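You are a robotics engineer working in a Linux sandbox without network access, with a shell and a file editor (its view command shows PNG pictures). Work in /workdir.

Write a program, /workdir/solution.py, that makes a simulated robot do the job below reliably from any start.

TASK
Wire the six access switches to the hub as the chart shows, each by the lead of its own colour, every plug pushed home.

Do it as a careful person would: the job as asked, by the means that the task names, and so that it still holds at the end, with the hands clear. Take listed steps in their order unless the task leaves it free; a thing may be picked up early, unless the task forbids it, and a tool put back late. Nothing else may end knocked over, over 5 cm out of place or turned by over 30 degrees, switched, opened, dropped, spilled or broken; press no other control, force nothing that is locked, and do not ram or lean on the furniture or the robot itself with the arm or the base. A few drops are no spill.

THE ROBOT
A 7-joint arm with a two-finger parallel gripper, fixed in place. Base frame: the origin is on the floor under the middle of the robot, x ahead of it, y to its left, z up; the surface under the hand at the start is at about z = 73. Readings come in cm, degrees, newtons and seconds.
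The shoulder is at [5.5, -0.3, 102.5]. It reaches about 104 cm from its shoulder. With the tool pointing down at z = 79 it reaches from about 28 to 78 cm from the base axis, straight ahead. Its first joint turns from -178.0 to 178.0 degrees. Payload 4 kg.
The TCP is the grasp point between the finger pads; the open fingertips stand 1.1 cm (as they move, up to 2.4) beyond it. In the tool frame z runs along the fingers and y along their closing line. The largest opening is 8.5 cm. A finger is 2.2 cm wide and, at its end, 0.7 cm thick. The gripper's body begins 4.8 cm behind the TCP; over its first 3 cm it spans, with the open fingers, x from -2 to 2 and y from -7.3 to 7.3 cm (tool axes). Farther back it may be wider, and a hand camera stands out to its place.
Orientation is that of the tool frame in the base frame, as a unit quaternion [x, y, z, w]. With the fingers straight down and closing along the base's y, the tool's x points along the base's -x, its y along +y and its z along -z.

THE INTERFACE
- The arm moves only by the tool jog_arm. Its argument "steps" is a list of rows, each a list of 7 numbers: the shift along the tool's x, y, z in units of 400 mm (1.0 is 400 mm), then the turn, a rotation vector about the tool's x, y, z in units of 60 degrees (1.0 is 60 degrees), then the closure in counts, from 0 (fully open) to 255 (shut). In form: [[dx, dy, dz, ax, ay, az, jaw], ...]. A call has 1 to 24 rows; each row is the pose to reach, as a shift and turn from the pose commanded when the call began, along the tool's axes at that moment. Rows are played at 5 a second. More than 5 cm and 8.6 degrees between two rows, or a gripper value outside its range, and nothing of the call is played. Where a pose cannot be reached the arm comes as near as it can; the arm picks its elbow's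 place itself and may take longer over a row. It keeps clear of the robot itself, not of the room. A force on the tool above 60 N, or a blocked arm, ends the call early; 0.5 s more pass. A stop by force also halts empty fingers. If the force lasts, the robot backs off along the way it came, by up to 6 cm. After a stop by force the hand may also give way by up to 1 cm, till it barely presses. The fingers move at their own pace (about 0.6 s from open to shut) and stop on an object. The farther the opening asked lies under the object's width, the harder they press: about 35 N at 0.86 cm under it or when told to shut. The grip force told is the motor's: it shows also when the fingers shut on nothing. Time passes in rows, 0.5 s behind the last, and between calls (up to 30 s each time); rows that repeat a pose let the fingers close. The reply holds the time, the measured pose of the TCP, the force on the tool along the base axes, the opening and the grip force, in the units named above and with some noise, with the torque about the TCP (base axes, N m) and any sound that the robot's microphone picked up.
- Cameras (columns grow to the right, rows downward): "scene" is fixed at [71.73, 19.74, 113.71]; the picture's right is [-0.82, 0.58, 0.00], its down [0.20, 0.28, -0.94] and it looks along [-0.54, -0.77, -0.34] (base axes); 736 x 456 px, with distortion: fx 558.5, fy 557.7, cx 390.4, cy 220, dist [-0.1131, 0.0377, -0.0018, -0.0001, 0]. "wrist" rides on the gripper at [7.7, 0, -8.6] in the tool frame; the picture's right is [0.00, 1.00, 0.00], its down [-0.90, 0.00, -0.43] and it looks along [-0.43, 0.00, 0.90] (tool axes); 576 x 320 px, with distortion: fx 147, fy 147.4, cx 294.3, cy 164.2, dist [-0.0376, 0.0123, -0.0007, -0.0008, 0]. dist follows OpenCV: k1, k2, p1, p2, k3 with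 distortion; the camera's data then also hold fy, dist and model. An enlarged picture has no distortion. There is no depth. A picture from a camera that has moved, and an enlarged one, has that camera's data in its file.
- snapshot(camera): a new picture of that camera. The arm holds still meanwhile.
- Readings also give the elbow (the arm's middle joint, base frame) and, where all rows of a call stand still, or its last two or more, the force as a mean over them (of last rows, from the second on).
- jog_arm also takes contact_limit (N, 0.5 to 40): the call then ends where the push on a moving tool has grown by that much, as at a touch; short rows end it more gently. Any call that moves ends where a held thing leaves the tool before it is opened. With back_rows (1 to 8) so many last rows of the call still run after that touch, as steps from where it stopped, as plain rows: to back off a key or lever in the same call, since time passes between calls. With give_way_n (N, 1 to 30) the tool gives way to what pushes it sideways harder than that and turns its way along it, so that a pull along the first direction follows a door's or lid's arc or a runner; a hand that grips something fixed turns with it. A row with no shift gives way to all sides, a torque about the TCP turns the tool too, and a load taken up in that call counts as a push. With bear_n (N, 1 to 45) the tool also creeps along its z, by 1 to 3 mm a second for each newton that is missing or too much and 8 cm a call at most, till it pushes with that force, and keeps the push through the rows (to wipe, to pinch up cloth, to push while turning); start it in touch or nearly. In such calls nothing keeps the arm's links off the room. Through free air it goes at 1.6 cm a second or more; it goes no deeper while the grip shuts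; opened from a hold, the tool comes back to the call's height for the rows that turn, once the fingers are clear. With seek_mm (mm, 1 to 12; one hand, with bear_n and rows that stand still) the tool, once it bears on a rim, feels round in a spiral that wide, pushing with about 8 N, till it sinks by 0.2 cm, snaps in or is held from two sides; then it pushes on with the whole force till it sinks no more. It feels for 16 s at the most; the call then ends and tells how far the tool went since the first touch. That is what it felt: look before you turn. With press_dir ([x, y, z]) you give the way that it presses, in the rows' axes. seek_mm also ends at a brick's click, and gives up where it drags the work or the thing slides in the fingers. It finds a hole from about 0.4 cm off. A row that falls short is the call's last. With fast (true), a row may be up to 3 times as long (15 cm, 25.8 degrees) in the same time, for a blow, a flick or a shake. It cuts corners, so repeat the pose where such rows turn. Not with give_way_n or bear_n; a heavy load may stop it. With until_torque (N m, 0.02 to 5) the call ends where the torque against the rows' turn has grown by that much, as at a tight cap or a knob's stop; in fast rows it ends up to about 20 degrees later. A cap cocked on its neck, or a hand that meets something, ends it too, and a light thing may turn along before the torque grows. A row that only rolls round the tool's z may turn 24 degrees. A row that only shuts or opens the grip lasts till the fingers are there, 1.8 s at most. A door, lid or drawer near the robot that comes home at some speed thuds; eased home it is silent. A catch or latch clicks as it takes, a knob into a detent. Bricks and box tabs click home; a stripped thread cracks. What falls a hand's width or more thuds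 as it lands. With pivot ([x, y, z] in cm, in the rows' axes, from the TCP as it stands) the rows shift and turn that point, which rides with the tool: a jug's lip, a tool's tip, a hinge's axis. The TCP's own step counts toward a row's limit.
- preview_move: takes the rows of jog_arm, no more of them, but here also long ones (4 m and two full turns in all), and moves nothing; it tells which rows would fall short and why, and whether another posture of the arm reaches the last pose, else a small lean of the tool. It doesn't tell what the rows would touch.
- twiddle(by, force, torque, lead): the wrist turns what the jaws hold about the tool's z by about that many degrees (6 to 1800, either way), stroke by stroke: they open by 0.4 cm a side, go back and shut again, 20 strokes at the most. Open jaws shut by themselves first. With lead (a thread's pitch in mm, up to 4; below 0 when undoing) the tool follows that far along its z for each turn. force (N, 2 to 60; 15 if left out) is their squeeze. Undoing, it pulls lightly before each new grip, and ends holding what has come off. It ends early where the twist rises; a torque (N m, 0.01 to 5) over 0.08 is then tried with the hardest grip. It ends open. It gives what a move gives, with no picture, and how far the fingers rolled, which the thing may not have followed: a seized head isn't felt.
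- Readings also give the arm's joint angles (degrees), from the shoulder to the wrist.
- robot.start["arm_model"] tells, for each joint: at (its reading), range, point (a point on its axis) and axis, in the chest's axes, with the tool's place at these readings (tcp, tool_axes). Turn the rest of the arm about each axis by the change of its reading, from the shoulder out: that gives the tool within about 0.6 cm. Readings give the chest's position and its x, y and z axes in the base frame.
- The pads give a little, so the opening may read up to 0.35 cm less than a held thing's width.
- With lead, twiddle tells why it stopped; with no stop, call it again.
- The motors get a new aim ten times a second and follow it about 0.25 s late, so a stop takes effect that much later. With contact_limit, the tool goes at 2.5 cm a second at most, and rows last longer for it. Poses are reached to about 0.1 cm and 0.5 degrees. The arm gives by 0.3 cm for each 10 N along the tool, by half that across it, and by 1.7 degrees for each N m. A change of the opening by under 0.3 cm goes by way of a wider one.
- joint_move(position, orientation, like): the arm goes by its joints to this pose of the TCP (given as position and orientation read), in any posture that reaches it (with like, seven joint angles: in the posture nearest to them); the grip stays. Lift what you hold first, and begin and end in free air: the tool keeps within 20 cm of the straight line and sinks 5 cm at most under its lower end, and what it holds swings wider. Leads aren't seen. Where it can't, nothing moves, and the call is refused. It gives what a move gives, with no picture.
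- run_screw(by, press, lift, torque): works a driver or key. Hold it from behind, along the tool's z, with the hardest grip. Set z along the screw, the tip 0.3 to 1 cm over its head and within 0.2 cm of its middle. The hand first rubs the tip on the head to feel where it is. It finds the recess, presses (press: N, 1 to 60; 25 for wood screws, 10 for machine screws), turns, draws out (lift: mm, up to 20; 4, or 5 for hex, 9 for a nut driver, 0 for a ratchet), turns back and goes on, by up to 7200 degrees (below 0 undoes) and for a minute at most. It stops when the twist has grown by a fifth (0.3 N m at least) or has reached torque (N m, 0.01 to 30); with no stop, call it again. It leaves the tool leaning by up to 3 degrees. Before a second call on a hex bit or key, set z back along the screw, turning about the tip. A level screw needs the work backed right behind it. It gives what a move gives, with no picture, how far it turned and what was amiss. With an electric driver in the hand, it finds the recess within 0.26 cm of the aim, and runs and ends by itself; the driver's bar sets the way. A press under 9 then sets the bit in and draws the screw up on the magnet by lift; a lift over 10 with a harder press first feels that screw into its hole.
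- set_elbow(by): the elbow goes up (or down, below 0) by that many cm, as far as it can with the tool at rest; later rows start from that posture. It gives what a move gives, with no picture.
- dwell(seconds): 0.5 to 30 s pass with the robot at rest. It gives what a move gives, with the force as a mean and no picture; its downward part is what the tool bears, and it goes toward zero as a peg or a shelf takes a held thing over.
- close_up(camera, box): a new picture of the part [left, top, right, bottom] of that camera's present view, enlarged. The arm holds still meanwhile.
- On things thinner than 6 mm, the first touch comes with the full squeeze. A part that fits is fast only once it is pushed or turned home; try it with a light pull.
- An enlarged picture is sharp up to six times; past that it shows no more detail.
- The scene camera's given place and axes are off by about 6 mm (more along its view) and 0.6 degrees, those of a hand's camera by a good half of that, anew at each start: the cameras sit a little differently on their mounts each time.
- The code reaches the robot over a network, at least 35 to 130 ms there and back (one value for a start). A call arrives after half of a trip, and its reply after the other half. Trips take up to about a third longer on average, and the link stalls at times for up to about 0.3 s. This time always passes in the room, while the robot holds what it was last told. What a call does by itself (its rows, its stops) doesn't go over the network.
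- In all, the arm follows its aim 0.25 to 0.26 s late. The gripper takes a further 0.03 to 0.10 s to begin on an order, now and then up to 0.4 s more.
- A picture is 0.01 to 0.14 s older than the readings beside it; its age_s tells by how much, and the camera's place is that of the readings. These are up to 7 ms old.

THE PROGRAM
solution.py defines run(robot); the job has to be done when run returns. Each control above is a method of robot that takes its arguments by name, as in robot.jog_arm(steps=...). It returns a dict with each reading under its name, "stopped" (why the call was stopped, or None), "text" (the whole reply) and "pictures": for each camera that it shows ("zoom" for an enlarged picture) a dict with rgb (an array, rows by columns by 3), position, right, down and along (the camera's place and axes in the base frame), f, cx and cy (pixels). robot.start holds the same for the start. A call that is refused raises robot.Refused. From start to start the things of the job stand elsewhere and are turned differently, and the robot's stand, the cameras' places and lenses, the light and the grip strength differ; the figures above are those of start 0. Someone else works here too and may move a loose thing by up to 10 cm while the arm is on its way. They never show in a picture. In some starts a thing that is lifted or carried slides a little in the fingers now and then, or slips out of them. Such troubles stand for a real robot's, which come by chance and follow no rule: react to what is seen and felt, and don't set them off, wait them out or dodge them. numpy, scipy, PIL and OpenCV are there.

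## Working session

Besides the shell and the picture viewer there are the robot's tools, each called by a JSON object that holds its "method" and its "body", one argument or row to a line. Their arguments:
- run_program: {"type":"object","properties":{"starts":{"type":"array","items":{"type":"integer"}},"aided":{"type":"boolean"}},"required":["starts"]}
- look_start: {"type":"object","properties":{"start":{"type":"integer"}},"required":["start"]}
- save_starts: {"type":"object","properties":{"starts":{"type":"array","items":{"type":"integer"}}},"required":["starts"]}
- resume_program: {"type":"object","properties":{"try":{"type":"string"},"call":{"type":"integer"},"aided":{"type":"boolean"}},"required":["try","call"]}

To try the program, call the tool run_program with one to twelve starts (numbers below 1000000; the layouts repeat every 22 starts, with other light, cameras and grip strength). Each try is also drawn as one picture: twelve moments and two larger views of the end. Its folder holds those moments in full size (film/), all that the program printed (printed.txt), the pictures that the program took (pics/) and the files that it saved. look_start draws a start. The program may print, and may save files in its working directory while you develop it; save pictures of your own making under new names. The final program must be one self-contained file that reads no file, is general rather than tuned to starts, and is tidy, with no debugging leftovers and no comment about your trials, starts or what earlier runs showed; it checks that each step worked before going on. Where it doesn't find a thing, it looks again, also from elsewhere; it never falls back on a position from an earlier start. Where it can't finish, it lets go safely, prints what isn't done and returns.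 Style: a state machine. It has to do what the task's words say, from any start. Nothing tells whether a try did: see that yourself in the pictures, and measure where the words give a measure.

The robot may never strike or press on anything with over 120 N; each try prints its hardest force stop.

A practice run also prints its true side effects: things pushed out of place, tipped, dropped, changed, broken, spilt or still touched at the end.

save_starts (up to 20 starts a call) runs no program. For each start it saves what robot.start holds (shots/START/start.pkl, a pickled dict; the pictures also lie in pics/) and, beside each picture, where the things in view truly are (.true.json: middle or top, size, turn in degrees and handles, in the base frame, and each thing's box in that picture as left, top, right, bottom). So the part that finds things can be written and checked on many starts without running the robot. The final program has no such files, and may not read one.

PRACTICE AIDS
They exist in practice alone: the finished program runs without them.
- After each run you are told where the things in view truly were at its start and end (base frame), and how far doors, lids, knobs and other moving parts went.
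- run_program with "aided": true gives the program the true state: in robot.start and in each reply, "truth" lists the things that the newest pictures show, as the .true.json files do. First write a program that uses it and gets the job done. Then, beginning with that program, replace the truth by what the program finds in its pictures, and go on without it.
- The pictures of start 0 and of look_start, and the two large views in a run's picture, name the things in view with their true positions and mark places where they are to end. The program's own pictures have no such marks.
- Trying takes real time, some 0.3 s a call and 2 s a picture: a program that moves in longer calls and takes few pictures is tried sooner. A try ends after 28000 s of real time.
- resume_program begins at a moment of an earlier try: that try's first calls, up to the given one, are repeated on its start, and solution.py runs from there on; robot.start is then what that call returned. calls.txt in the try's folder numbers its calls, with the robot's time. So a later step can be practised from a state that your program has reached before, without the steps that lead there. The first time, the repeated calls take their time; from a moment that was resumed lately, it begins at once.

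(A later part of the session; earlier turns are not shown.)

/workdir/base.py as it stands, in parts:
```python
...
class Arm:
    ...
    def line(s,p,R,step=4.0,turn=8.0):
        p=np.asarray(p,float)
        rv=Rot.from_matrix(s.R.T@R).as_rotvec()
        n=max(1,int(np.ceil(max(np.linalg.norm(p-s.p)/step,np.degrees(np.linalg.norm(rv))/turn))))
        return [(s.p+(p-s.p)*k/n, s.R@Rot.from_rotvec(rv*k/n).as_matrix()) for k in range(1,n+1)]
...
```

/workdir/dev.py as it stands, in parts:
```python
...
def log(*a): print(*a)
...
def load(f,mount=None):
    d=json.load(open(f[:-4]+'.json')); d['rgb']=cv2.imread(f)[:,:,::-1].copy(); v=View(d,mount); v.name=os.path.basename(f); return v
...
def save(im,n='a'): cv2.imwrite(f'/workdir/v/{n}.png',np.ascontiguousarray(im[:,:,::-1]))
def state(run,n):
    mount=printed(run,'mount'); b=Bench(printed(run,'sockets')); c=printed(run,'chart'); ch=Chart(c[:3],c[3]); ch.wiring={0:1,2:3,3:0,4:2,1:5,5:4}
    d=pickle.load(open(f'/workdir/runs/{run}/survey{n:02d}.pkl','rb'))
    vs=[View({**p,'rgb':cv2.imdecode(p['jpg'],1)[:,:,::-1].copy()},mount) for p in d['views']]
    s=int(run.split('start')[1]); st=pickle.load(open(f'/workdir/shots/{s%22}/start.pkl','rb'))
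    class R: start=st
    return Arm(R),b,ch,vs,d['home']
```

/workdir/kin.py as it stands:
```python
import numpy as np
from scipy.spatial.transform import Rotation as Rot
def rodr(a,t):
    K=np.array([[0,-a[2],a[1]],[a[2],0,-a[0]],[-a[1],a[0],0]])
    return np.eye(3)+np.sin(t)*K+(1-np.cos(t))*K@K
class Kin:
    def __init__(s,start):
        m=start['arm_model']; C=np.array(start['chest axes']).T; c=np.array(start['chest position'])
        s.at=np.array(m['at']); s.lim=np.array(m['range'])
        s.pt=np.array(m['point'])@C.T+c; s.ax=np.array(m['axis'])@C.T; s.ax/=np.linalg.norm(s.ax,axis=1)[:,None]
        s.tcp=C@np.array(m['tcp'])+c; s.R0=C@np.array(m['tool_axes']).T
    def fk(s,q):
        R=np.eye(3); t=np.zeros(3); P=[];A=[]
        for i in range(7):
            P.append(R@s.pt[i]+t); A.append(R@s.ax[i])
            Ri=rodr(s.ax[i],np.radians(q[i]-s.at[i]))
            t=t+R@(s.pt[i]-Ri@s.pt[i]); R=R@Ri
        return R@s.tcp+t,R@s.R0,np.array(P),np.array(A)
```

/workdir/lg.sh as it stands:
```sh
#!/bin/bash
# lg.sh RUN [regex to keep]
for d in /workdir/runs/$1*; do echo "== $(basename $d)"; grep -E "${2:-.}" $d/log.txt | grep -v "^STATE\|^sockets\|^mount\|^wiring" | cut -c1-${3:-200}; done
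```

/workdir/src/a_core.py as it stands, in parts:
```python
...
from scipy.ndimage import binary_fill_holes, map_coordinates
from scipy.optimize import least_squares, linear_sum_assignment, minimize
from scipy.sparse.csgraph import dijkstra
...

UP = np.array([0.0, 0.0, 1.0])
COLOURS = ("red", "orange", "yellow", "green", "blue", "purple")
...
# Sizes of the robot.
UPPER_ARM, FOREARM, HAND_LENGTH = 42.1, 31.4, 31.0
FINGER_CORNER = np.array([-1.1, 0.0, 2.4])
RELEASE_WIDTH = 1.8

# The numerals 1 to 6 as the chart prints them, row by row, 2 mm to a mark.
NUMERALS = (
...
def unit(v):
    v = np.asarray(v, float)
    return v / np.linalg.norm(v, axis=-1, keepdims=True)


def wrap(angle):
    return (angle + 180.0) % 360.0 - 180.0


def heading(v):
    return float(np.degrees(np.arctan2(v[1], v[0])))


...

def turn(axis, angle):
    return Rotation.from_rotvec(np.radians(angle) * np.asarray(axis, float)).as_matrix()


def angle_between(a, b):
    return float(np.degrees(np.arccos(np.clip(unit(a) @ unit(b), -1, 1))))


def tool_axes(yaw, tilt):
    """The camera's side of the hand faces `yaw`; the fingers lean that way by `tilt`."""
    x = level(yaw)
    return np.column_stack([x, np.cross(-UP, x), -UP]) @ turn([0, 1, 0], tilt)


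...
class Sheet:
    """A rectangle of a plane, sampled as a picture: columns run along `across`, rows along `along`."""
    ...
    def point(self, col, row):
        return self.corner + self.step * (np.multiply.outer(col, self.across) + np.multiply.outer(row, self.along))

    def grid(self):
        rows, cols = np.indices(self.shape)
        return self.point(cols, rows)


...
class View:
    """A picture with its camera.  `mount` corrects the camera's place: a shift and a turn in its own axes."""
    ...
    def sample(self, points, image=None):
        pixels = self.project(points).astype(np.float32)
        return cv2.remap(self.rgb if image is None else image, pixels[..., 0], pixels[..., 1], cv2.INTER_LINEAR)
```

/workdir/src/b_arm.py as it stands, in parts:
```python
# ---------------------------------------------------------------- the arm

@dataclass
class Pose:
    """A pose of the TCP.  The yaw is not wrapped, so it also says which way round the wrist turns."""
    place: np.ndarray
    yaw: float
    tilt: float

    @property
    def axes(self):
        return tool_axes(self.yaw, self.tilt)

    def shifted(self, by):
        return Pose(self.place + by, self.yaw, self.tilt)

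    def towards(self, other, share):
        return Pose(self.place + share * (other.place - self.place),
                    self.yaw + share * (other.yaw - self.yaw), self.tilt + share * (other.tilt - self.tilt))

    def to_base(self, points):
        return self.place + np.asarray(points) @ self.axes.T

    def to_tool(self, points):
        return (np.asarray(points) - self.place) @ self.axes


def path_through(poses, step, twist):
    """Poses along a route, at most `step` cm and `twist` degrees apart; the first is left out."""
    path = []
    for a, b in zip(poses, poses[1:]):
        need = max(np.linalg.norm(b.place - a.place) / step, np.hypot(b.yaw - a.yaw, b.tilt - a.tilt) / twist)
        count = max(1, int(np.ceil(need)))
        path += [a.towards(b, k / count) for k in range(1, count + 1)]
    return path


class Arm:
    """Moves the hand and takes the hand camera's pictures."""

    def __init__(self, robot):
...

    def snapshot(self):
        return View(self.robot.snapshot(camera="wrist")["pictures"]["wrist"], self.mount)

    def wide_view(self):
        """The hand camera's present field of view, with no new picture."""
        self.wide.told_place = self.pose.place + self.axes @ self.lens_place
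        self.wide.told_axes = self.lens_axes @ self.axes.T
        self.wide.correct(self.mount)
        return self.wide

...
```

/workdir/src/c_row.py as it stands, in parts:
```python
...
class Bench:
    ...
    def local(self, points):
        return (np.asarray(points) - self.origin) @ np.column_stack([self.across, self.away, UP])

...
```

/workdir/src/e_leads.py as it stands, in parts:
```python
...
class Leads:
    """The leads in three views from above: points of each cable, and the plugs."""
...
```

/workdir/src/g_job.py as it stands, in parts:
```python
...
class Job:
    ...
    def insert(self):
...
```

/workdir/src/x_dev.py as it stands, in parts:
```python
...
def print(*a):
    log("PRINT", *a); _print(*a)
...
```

```bash
cd /workdir && ./lg.sh 014_start6 "chosen|hold|berth|dab|push|released|lay|pinched|PRINT|TRAVEL|survey" 150 | sed -n 118,230p; python3 - <<'E'
import cv2,numpy as np
ims=[cv2.imread(f'runs/014_start6/f{n}_failed.png') for n in ('09','12','15','17')]
cv2.imwrite('v/a.png',np.vstack([np.hstack(ims[:2]),np.hstack(ims[2:])]))
E
```

```text
chosen PICK purple [ 3.  10.   2.5] to 4 cost 0.6
hold tip [-0.04 -0.22 -0.14] tilt [-5.  -0.9] fit 0.82 w 1.05
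berth lean 0 cost 0.53 turn -50
hold tip [-0.05  0.14 -0.05] tilt [ 4.3 -1.4] fit 0.91 w 1.05
dab 0 0 0.69 [ 0.01 -0.01] [-0.71 -0.31  2.32]
push 0.25 [ 0.08 -0.04] [-1.48  1.39 10.69] 
push -0.17 [ 0.18 -0.04] [-1.25  2.32 18.62] 
PRINT purple lead: the plug did not go in
hold tip [-0.47  0.12  0.09] tilt [3.8 0.6] fit 0.91 w 1.05
lay (array([ 9.1, 15.5,  2.6]), 150, 47)
survey 16
chosen PICK purple [ 7.5 14.2  2.2] to 4 cost 2.27
PRINT purple lead: the plug is not as it was seen
survey 17
chosen PICK purple [ 6.8 13.9  2.4] to 4 cost 0.38
hold tip [ 0.05 -0.17 -0.21] tilt [-5.1 -1.5] fit 0.77 w 1.1
berth lean 0 cost 0.28 turn -11
hold tip [ 0.09  0.19 -0.  ] tilt [ 4.2 -1.2] fit 0.91 w 1.1
dab 0 0 0.76 [0.05 0.02] [0.23 1.03 2.01]
push 0.23 [ 0.08 -0.02] [ 0.24  3.16 10.67] 
push -0.15 [ 0.13 -0.02] [ 0.33  4.   18.87] 
PRINT purple lead: the plug did not go in
hold tip [-0.47 -0.04  0.06] tilt [ 0.8 -0.7] fit 0.91 w 1.1
lay (array([ 9.4, 15.3,  2.4]), 150, 50)
survey 18
chosen PICK purple [ 8.1 15.4  2.2] to 4 cost 1.31
hold tip [-0.01 -0.46 -0.1 ] tilt [-6.1 -0.2] fit 0.73 w 1.06
berth lean 0 cost 0.1 turn -11
hold tip [-0.05  0.48 -0.01] tilt [ 7.  -0.1] fit 0.91 w 1.06
dab 0 0 0.64 [ 0.01 -0.02] [-0.43  0.42  2.26]
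push 0.33 [ 0.02 -0.06] [-1.    1.51 11.22] 
push -0.13 [ 0.13 -0.05] [-0.53  1.78 18.84] 
PRINT purple lead: the plug did not go in
hold tip [-0.47 -0.08  0.04] tilt [-0.9  0.8] fit 0.86 w 1.06
lay (array([ 1.4, 14.1,  2.5]), -180, 50)
survey 19
chosen PICK purple [ 0.4 13.3  2.4] to 4 cost 0.61
hold tip [-0.11  0.01 -0.11] tilt [11.4 -0.8] fit 0.59 w 1.07
berth lean 30 cost 0.75 turn -7
hold tip [ 0.15 -0.07 -0.05] tilt [-10.6  -0.7] fit 0.91 w 1.07
dab 0 0 0.65 [-0.05  0.02] [-0.41  0.11  2.54]
push 0.25 [-0.05 -0.01] [-0.94  1.73 10.94] 
push -0.23 [-0.02 -0.08] [-1.46  2.59 18.8 ] 
PRINT purple lead: the plug did not go in
hold tip [-0.53 -0.09  0.08] tilt [-2.4  0.6] fit 0.77 w 1.07
lay (array([ 5.1, 10.1,  2.5]), -180, 46)
survey 20
chosen PICK purple [ 3.  10.3  2.4] to 4 cost 0.29
PRINT purple lead: the plug is not as it was seen
survey 21
chosen PICK purple [ 2.8 10.5  2.5] to 4 cost 0.53
hold tip [-0.03 -0.05 -0.01] tilt [-1.   1.3] fit 0.64 w 1.08
berth lean 15 cost 0.63 turn -31
hold tip [ 0.08 -0.44  0.07] tilt [-6.   3.2] fit 0.5 w 1.08
PRINT purple lead: the plug does not sit well in the fingers
lay (array([ 9.4, 15.3,  2.5]), 150, 45)
survey 22
chosen PICK purple [ 7.7 14.9  2.2] to 4 cost 1.33
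hold tip [0.05 0.19 0.01] tilt [1.6 1.9] fit 0.86 w 1.14
berth lean 0 cost 0.27 turn -13
hold tip [ 0.04  0.18 -0.04] tilt [4.8 1.2] fit 0.95 w 1.04
dab 0 0 0.76 [-0.02 -0.04] [-0.86 -0.39  2.14]
push 0.33 [ 0.07 -0.07] [-1.39 -0.22 10.79] 
push -0.36 [ 0.18 -0.05] [-0.93  1.14 17.95] 
PRINT purple lead: the plug did not go in
hold tip [-0.62 -0.44  0.  ] tilt [-3.3  1.3] fit 0.73 w 1.04
lay (array([ 5.2, 10.1,  2.7]), -180, 47)
survey 23
chosen PICK purple [ 2.8 10.4  2.4] to 4 cost 0.87
PRINT purple lead: the plug is not as it was seen
survey 24
chosen PICK purple [ 2.5 10.6  2.8] to 4 cost 0.63
hold tip [-0.16 -0.3  -0.2 ] tilt [-2.7 -1.9] fit 0.73 w 1.09
berth lean 15 cost 0.5 turn -18
hold tip [ 0.01  0.22 -0.01] tilt [ 5.2 -1.9] fit 0.91 w 1.09
dab 0 0 0.72 [-0.12  0.02] [-1.04 -0.79  2.22]
push 0.24 [-0.   -0.02] [-1.77  0.44 10.32] 
push 0.04 [ 0.03 -0.03] [-1.28  1.98 19.9 ] 
PRINT purple lead: the plug did not go in
hold tip [-0.29 -0.05  0.09] tilt [-3.2 -0.5] fit 0.82 w 1.09
lay (array([ 5.2, 12.1,  2.6]), -180, 45)
survey 25
chosen PICK purple [ 3.4 12.1  2.4] to 4 cost 0.0
PRINT purple lead: the plug is not as it was seen
survey 26
chosen PICK purple [ 3.4 12.1  2.4] to 4 cost 0.0
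hold tip [ 0.15 -0.02 -0.14] tilt [ 0.1 -1.1] fit 0.86 w 1.1
berth lean 0 cost 0.43 turn -41
hold tip [ 0.04 -0.03 -0.07] tilt [ 0.  -1.5] fit 0.95 w 1.1
dab 0 0 0.66 [-0.04 -0.  ] [-0.52  0.03  2.4 ]
push 0.22 [ 0.04 -0.01] [-1.06  1.68 11.  ] 
push -0.25 [ 0.12 -0.03] [-0.23  2.58 18.79] 
PRINT purple lead: the plug did not go in
hold tip [-0.51 -0.26  0.11] tilt [-0.3  0.1] fit 0.82 w 1.1
lay (array([ 9.4, 15.3,  2.7]), 150, 50)
survey 27
PRINT 11 home
```

View /workdir/v/a.png

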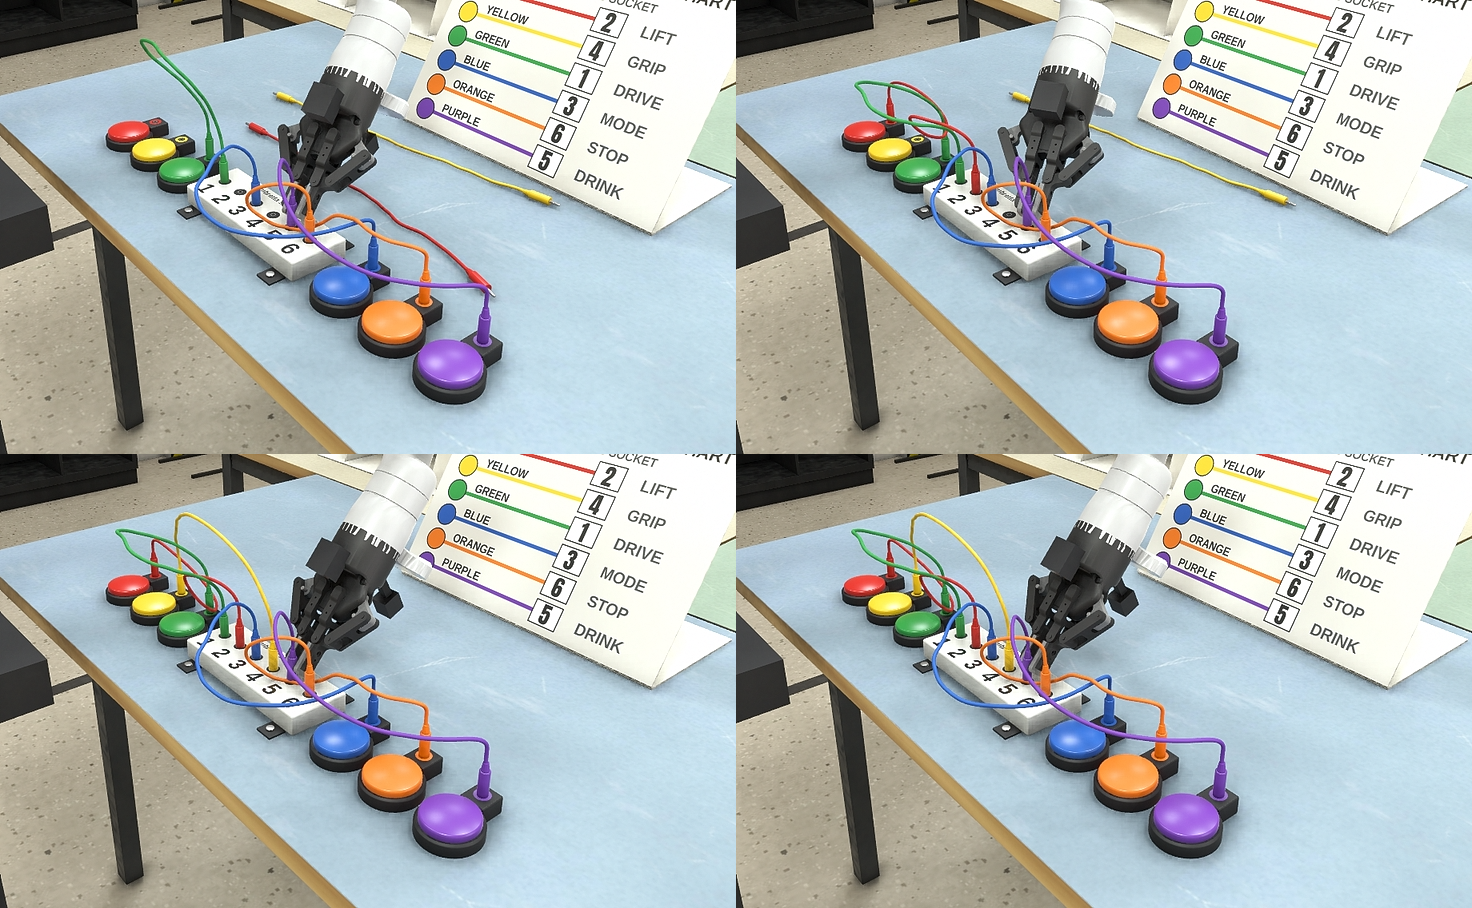

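```bash
cd /workdir && python3 - <<'E'
from dev import *
ims=[]
for n in (9,14):
    arm,b,ch,vs,home=state('014_start6',n)
    row=[]
    for v in vs:
        sh=Sheet(b.point(8,0,2.6),b.across,-b.away,(-14,14),(-10,10),0.06)
        row.append(v.sample(sh.grid()))
    ims.append(np.hstack(row))
save(np.vstack(ims))
E
ls runs/014_start6/pics | wc -l
```

```text
1028
```

View /workdir/v/a.png

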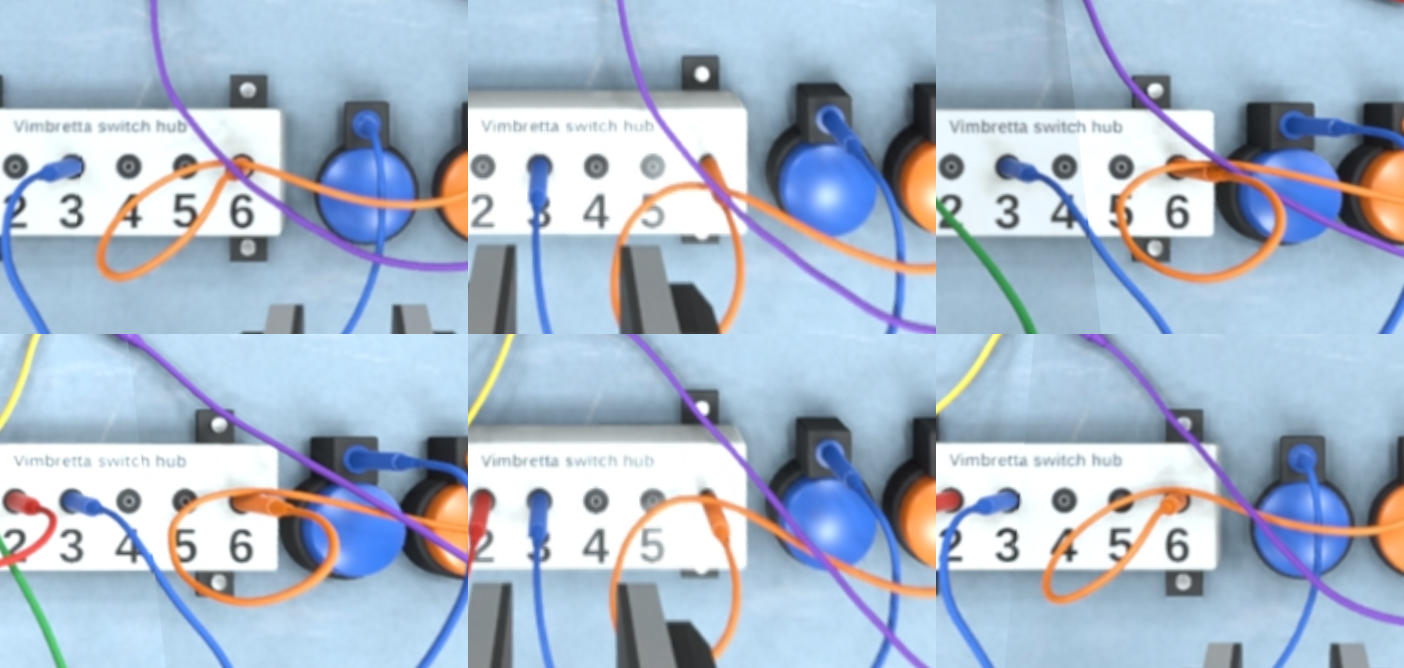

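```bash
cd /workdir && python3 - <<'E'
from dev import *
for n in (7,8,9,10,14,20):
    arm,b,ch,vs,home=state('014_start6',n)
    L=Leads(vs,b,ch)
    p=b.local(L.points[1])-b.local(b.sockets[4])
    near=p[np.hypot(p[:,0],p[:,1])<1.5]
    print(n,len(near))
    for lo in np.arange(-1.5,1.5,0.5):
        q=near[(near[:,0]>lo)&(near[:,0]<lo+.5)]
        if len(q): print('  ',q.mean(0))
ims=[]
for n in (7,8,9):
    arm,b,ch,vs,home=state('014_start6',n)
    sh=Sheet(b.point(0,0,0.5),b.across,-b.away,(-42,42),(-30,12),0.07)
    ims.append(vs[1].sample(sh.grid()))
save(np.vstack(ims)[::1])
E
```

```text
7 0
8 0
9 51
   [-1.091 -0.797  2.65 ]
   [-0.716 -0.603  2.483]
   [-0.223 -0.298  2.358]
   [ 0.315 -0.121  2.094]
   [0.769 0.03  2.082]
   [1.269 0.335 2.338]
10 6
   [ 0.422 -0.089  0.425]
14 71
   [-1.052 -0.747  1.213]
   [-0.75  -0.521  1.011]
   [-0.205 -0.175  0.795]
   [ 0.243 -0.068  0.496]
   [0.746 0.154 0.514]
   [1.28  0.348 0.541]
20 67
   [-1.303 -0.728  1.1  ]
   [-0.626 -0.209  0.891]
   [-0.233 -0.021  0.656]
   [0.293 0.159 0.432]
   [0.727 0.229 0.304]
   [1.258 0.487 0.525]
```

View /workdir/v/a.png

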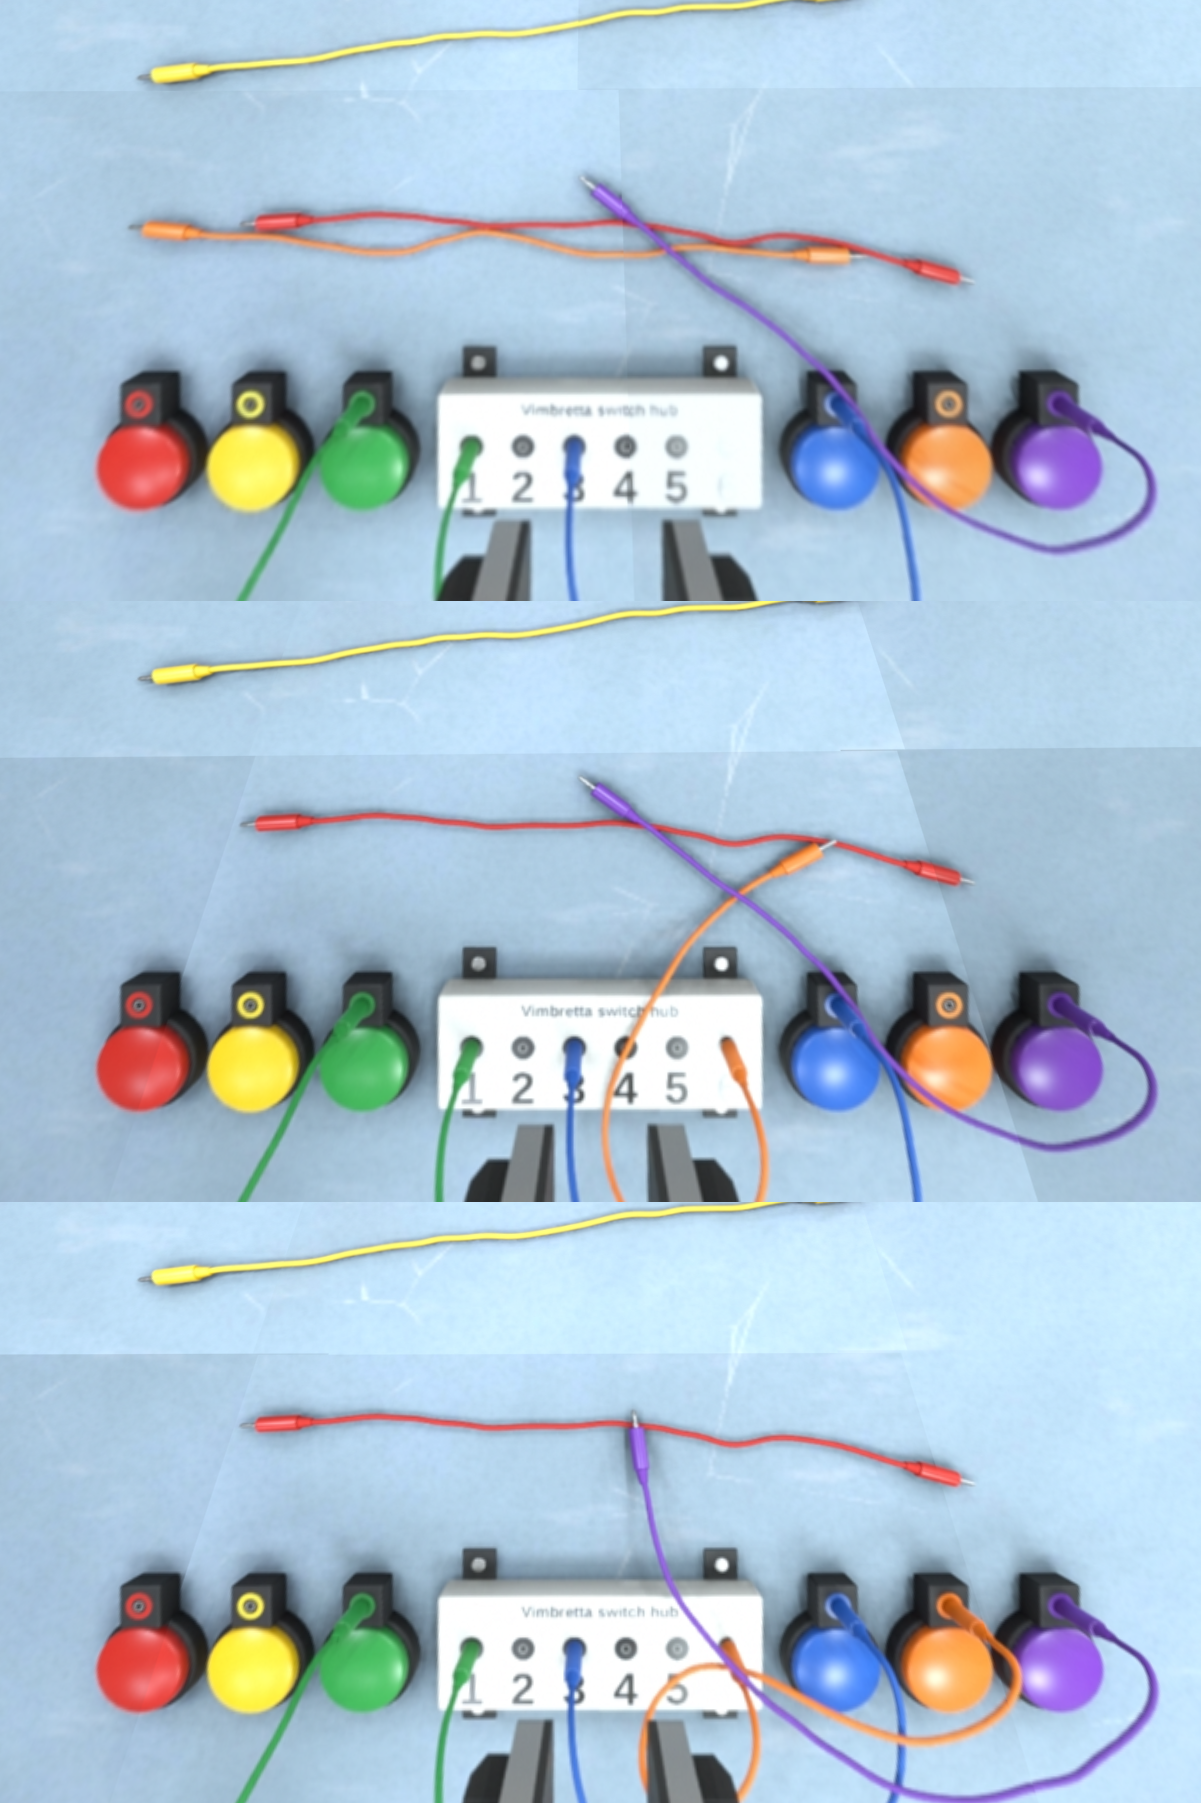

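```bash
cd /workdir && mkdir -p old/v2 && cp src/* old/v2/ && python3 - <<'E'
import re
a=open('src/a_core.py').read()
a=a.replace('''UPPER_ARM, FOREARM, HAND_LENGTH = 42.1, 31.4, 31.0
''','''UPPER_ARM, FOREARM, HAND_LENGTH = 42.1, 31.4, 31.0
JOINT_LIMITS = np.array([172.0, 122.0, 172.0, 142.0, 172.0, 115.0, 172.0])
JOINT_MARGINS = np.array([40.0, 25.0, 60.0, 14.0, 50.0, 20.0, 50.0])
ELBOW_SWINGS = np.arange(-60.0, 61.0, 10.0)
''')
a=a.replace('''def turn(axis, angle):
    return Rotation.from_rotvec(np.radians(angle) * np.asarray(axis, float)).as_matrix()
''','''def turn(axis, angle):
    """The matrix of a turn about a unit axis, or one for each of several angles."""
    cross = np.cross(np.eye(3), axis)
    angle = np.radians(angle)[..., None, None]
    return np.eye(3) + np.sin(angle) * cross + (1 - np.cos(angle)) * cross @ cross
''')
a=a.replace("UP = np.array([0.0, 0.0, 1.0])","LEFT, UP = np.eye(3)[1:]")
a=a.replace("@ turn([0, 1, 0], tilt)","@ turn(LEFT, tilt)")
a=re.sub(r'def yaw_and_tilt\(axes\):.*?\n\n\n','',a,flags=re.S)
a=a.replace("least_squares, linear_sum_assignment, minimize","least_squares, linear_sum_assignment")
open('src/a_core.py','w').write(a)

b=open('src/b_arm.py').read()
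tail=b[b.index('    def snapshot(self):'):]
tail=tail.replace("self.pose.place + self.axes @ self.lens_place","self.pose.to_base(self.lens_place)").replace("self.lens_axes @ self.axes.T","self.lens_axes @ self.pose.axes.T")
head='''# ---------------------------------------------------------------- the arm

@dataclass
class Pose:
    """A place of the TCP and the tool's axes there."""
    place: np.ndarray
    axes: np.ndarray

    @classmethod
    def holding(cls, point, target, yaw, tilt):
        """The pose of this yaw and tilt that has a point of the tool frame at `target`."""
        axes = tool_axes(yaw, tilt)
        return cls(target - axes @ point, axes)

    @property
    def yaw(self):
        return heading([-self.axes[1, 1], self.axes[0, 1]])

    def shifted(self, by):
        return Pose(self.place + by, self.axes)

    def backed(self, by):
        return self.shifted(-by * self.axes[:, 2])

    def turn_to(self, other):
        return Rotation.from_matrix(self.axes.T @ other.axes).as_rotvec(degrees=True)

    def is_near(self, other, distance, angle):
        return np.linalg.norm(other.place - self.place) <= distance and np.linalg.norm(self.turn_to(other)) <= angle

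    def path_to(self, other, step):
        """Poses on the straight way to another, at most `step` cm and 8 degrees apart; this one is left out."""
        shift, spin = other.place - self.place, self.turn_to(other)
        count = int(max(np.linalg.norm(shift) / step, np.linalg.norm(spin) / 8)) + 1
        return [Pose(self.place + share * shift, self.axes @ Rotation.from_rotvec(np.radians(share * spin)).as_matrix())
                for share in np.arange(1, count + 1) / count]

    def to_base(self, points):
        return self.place + np.asarray(points) @ self.axes.T

    def to_tool(self, points):
        return (np.asarray(points) - self.place) @ self.axes


def ball_joint(first, bend, last):
    """The turn made by three joints in a row, as in the shoulder and the wrist."""
    return turn(UP, first) @ turn(LEFT, bend) @ turn(UP, last)


def ball_joint_angles(turns):
    """For each of several turns both sets of angles that make it: bent one way, and bent the other."""
    angles = np.degrees([np.arctan2(turns[:, 1, 2], turns[:, 0, 2]), np.arccos(np.clip(turns[:, 2, 2], -1, 1)),
                         np.arctan2(turns[:, 2, 1], -turns[:, 2, 0])]).T
    return np.array([angles, wrap(angles * [1, -1, 1] + [180, 0, 180])])


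def triangle_angle(a, b, opposite):
    return np.degrees(np.arccos(np.clip((a * a + b * b - opposite * opposite) / (2 * a * b), -1, 1)))


class Arm:
    """Moves the hand and takes the hand camera's pictures."""

    def __init__(self, robot):
        self.robot = robot
        self.mount = np.zeros(6)
        self.heard = ""
        self.shoulder = np.array(robot.start["chest position"]) + [robot.start["arm_model"]["point"][0][0], 0, 0]
        self.note(robot.start)
        self.jaw = self.counts(self.width)
        self.wide = View(robot.start["pictures"]["wrist"])
        self.lens_place = self.pose.to_tool(self.wide.told_place)
        self.lens_axes = self.wide.told_axes @ self.pose.axes

    def note(self, reply):
        self.pose = Pose(np.array(reply["position"], float), Rotation.from_quat(reply["orientation"]).as_matrix())
        self.joints = np.array(reply["joint angles"], float)
        self.width = reply["grip_width"]
        self.force = np.array(reply.get("mean force", reply["contact_force"]), float)
        self.heard += " ".join(line for line in reply["text"].splitlines() if line.startswith("heard"))
        self.reply = reply  # dev

    def call(self, control, **arguments):
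        """Runs one of the robot's moves; False if it was refused or stopped."""
        try:
            reply = control(**arguments)
        except self.robot.Refused as refusal:
            log("REFUSED", refusal)
            return False
        self.note(reply)
        return not reply["stopped"]

    # ------------------------------------------------------------ postures

    def hand_at(self, joints):
        upper = ball_joint(joints[0], joints[1], -joints[2])
        fore = upper @ turn(LEFT, joints[3])
        hand = fore @ ball_joint(-joints[4], joints[5], 180 - joints[6])
        return Pose(self.shoulder + UPPER_ARM * upper[:, 2] + FOREARM * fore[:, 2] + HAND_LENGTH * hand[:, 2], hand)

    def postures(self, pose):
        """Joint angles for a pose: one row for each bend of the wrist and each swing of the elbow."""
        span = pose.backed(HAND_LENGTH).place - self.shoulder
        length = np.linalg.norm(span)
        elbow = 180 - triangle_angle(UPPER_ARM, FOREARM, length)
        lift = angle_between(span, UP) - triangle_angle(UPPER_ARM, length, FOREARM)
        upper = turn(span / length, ELBOW_SWINGS) @ ball_joint(heading(span), lift, 0)
        shoulder = ball_joint_angles(upper)[int(lift < 0)] * [1, 1, -1]
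        wrists = ball_joint_angles((upper @ turn(LEFT, elbow)).transpose(0, 2, 1) @ pose.axes)
        return np.vstack([np.column_stack([shoulder, np.full(len(wrist), elbow), wrap([0, 0, 180] + wrist * [-1, 1, -1])])
                          for wrist in wrists])

    def strains(self, poses):
        """For each posture, how near it comes to a limit or to a straight joint: 0 at ease, 1 and more out of reach."""
        joints = np.abs([self.postures(pose) for pose in poses])
        limits = 1 - ((JOINT_LIMITS - joints) / JOINT_MARGINS).min(2)
        return np.max([limits, (60 - joints[..., 3]) / 38, (30 - joints[..., 5]) / 30], (0, 1)).clip(min=0)

    def strain(self, *poses):
        return self.strains(poses).min()

    def best_posture(self, *poses):
        """The posture for the first pose that serves them all and is near the present one, and its cost."""
        joints, strains = self.postures(poses[0]), self.strains(poses)
        costs = 2 * strains ** 2 + 10 * (strains >= 1) + np.tile(ELBOW_SWINGS / 90, 2) ** 2 \\
            + np.linalg.norm(joints - self.joints, axis=1) / 160
        return joints[costs.argmin()], costs.min()

    # ------------------------------------------------------------ moves

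    @staticmethod
    def counts(width):
        return float(np.clip(255 * (1 - width / 8.5), 0, 255))

    def jog(self, poses, **options):
        rows = [[*(self.pose.to_tool(pose.place) / 40).tolist(), *(self.pose.turn_to(pose) / 60).tolist(), self.jaw]
                for pose in poses]
        return self.call(self.robot.jog_arm, steps=rows, **options)

    def go(self, *route, step=4.0, limit=None):
        """Goes in straight lines; True if the hand got to the end.  With `limit` it stops at a push of that many N."""
        path = [pose for a, b in zip((self.pose, *route), route) for pose in a.path_to(b, step)]
        options = {} if limit is None else {"contact_limit": limit}
        return all(self.jog(path[k:k + 20], **options) and self.pose.is_near(path[k:k + 20][-1], 1.2, 4)
                   for k in range(0, len(path), 20))

    def swing(self, pose, joints):
        """Goes by the joints to a pose, in the posture nearest to the given one; True if the hand got there."""
        self.call(self.robot.joint_move, position=pose.place.tolist(),
                  orientation=Rotation.from_matrix(pose.axes).as_quat().tolist(), like=joints.tolist())
        if np.abs(self.joints - joints).max() > 12: log("POSTURE", self.joints.round(), joints.round())  # dev
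        return self.pose.is_near(pose, 1.2, 4)

    def press(self, force, rows):
        """Creeps straight down, for the time of so many rows, till the hand bears on something with this force."""
        self.jog([self.pose] * rows, bear_n=force, press_dir=(-self.pose.axes[2]).tolist())

    def grip(self, width):
        self.jaw = self.counts(width)
        self.jog([self.pose] * 2)

    # ------------------------------------------------------------ pictures

    def aimed_at(self, target, yaw, tilt, distance):
        """The pose from which the camera sees `target` that far off, a little above its axis and the fingers."""
        sight = unit(self.lens_axes[2] - 0.21 * self.lens_axes[1])
        return Pose.holding(self.lens_place + distance * sight, target, yaw, tilt)

'''
open('src/b_arm.py','w').write(head+tail)
E
python3 - <<'E'
import os; os.chdir('/workdir')
import sys; sys.path.insert(0,'/workdir')
from dev import *
from kin import Kin
print(turn(UP,90), Rotation.from_rotvec([0,0,np.pi/2]).as_matrix())
for s in (0,7,13):
    st=pickle.load(open(f'shots/{s}/start.pkl','rb'))
    class R: start=st
    arm=Arm(R); K=Kin(st); rng=np.random.default_rng(0); e=[]
    print(arm.joints, arm.best_posture(arm.pose))
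    for i in range(300):
        q=rng.uniform(-1,1,7)*[90,70,60,1,150,110,170]; q[3]=rng.uniform(20,140)
        p,Rm,_,_=K.fk(q); h=arm.hand_at(q); e.append([np.linalg.norm(p-h.place),np.linalg.norm(h.turn_to(Pose(p,Rm)))])
        P=arm.postures(h); e[-1].append(max(np.linalg.norm(arm.hand_at(x).place-h.place)+np.linalg.norm(arm.hand_at(x).turn_to(h)) for x in P))
    print(np.max(e,0),np.mean(e,0))
t=time.time()
for i in range(200): arm.strain(h)
print((time.time()-t)/200)
E
```

```text
[[ 0. -1.  0.]
 [ 1.  0.  0.]
 [ 0.  0.  1.]] [[ 0. -1.  0.]
 [ 1.  0.  0.]
 [ 0.  0.  1.]]
[ -59.6   22.7    0.1   81.7    0.    75.6 -120.2] (array([ -59.506,   22.696,   -0.   ,   81.65 ,    0.   ,   75.654, -120.494]), np.float64(0.0020810237919349373))
[1.264 0.03  0.   ] [0.635 0.02  0.   ]
[-96.5   9.3  -0.1  90.6   0.   80.1 -83.5] (array([-96.258,   9.37 ,  -0.   ,  90.437,   0.   ,  80.193, -83.627]), np.float64(0.002207069794256401))
[1.249 0.021 0.   ] [0.634 0.016 0.   ]
[ -53.3   17.2   -0.1   82.9    0.    79.8 -126.8] (array([ -52.995,   17.274,   -0.   ,   82.834,    0.   ,   79.892, -127.005]), np.float64(0.022558295915870736))
[1.256 0.012 0.   ] [0.63  0.007 0.   ]
0.0002256929874420166
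```

```bash
cd /workdir && ls -d runs/*/survey01.pkl && python3 - <<'E'
from dev import *
ims=[]
for run in ('014_start7','014_start6','014_start0'):
    arm,b,ch,vs,home=state(run,1)
    sh=Sheet(b.point(2,0,0.3),b.across,-b.away,(-38,38),(-30,-4),0.055)
    ims.append(vs[1].sample(sh.grid()))
save(np.vstack(ims))
E
```

```text
runs/010_start0/survey01.pkl
runs/010_start6/survey01.pkl
runs/011_start0/survey01.pkl
runs/011_start6/survey01.pkl
runs/011_start7/survey01.pkl
runs/012_start7/survey01.pkl
runs/014_start0/survey01.pkl
runs/014_start6/survey01.pkl
runs/014_start7/survey01.pkl
```

View /workdir/v/a.png

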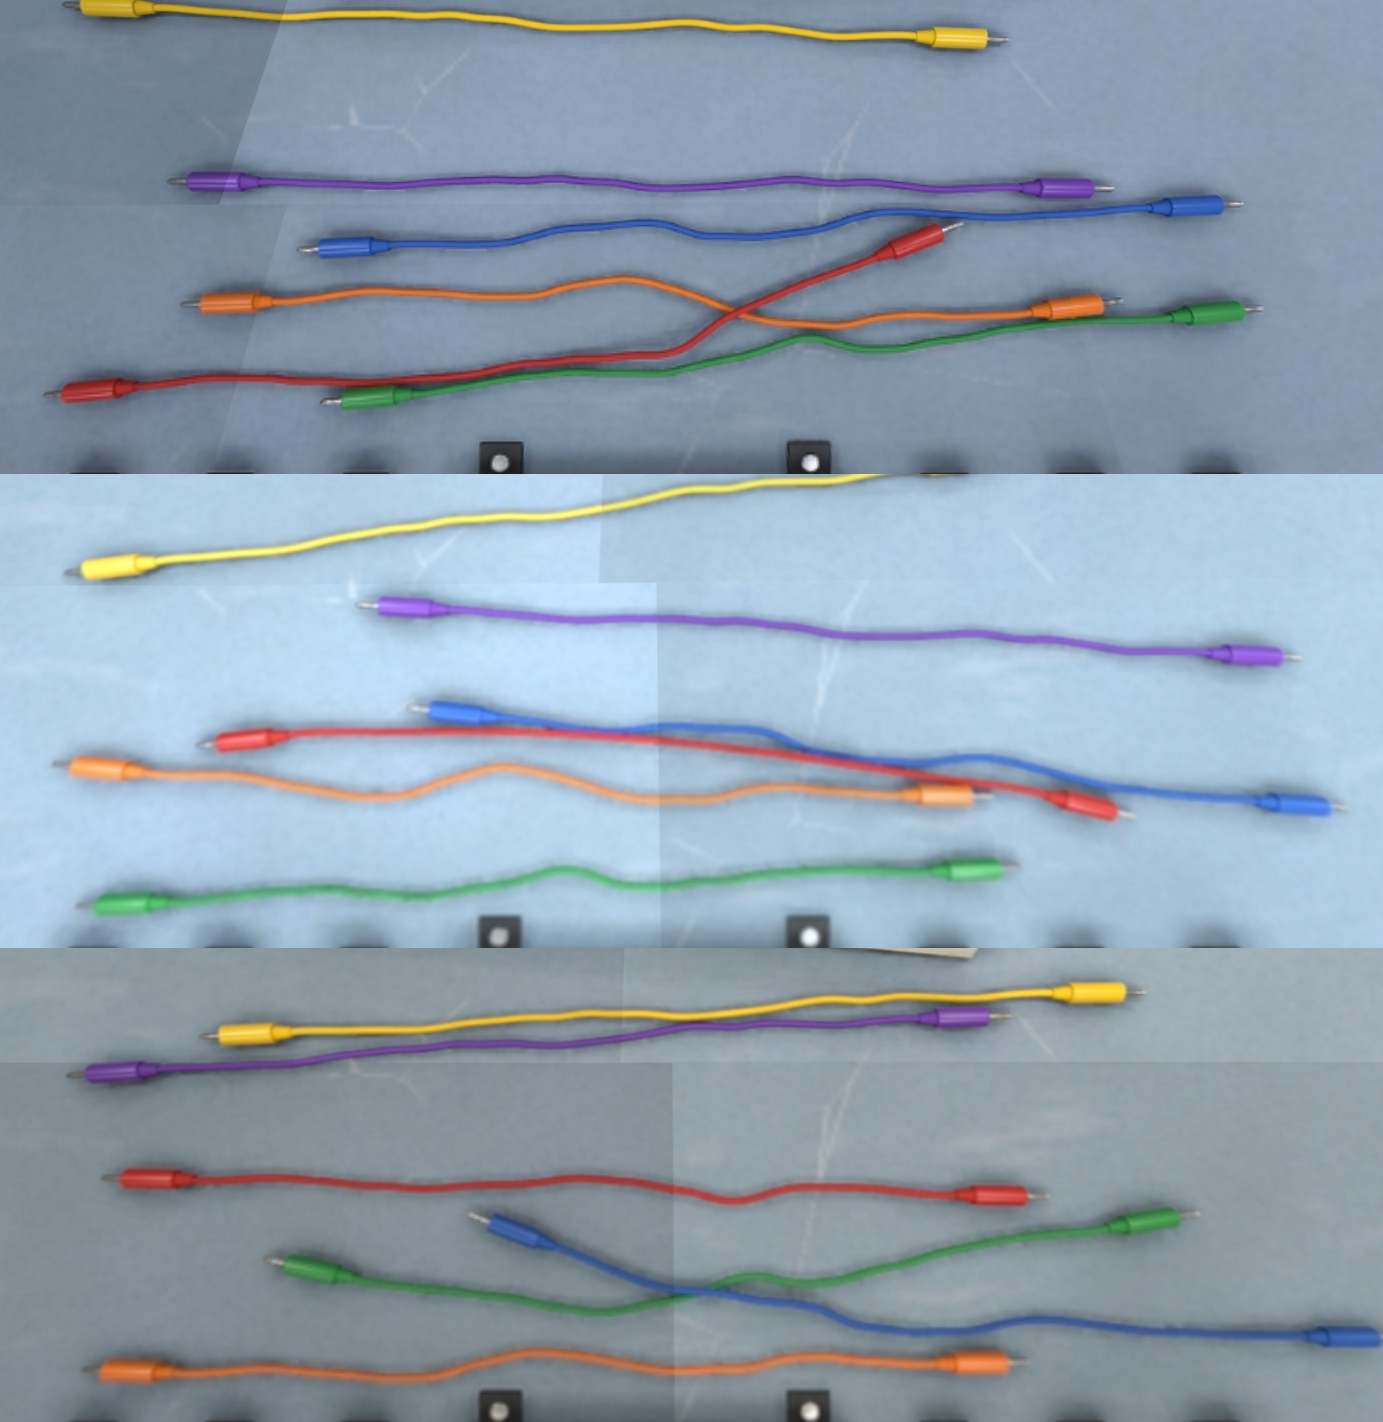

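```bash
cd /workdir && cat > sv.py <<'E'
from dev import *
# sv.py run view n1 n2 ...  : flattened survey views
run=sys.argv[1]; k=int(sys.argv[2]); ims=[]
for n in sys.argv[3:]:
    arm,b,ch,vs,home=state(run,int(n))
    sh=Sheet(b.point(0,0,0.5),b.across,-b.away,(-44,44),(-32,13),0.115)
    im=vs[k].sample(sh.grid()); cv2.putText(im,n,(4,16),0,.6,(255,255,0),2); ims.append(im)
if len(ims)%2: ims.append(ims[0]*0)
save(np.vstack([np.hstack(ims[i:i+2]) for i in range(0,len(ims),2)]))
E
python3 sv.py 014_start7 2 1 3 4 5
```

```text
(no output)
```

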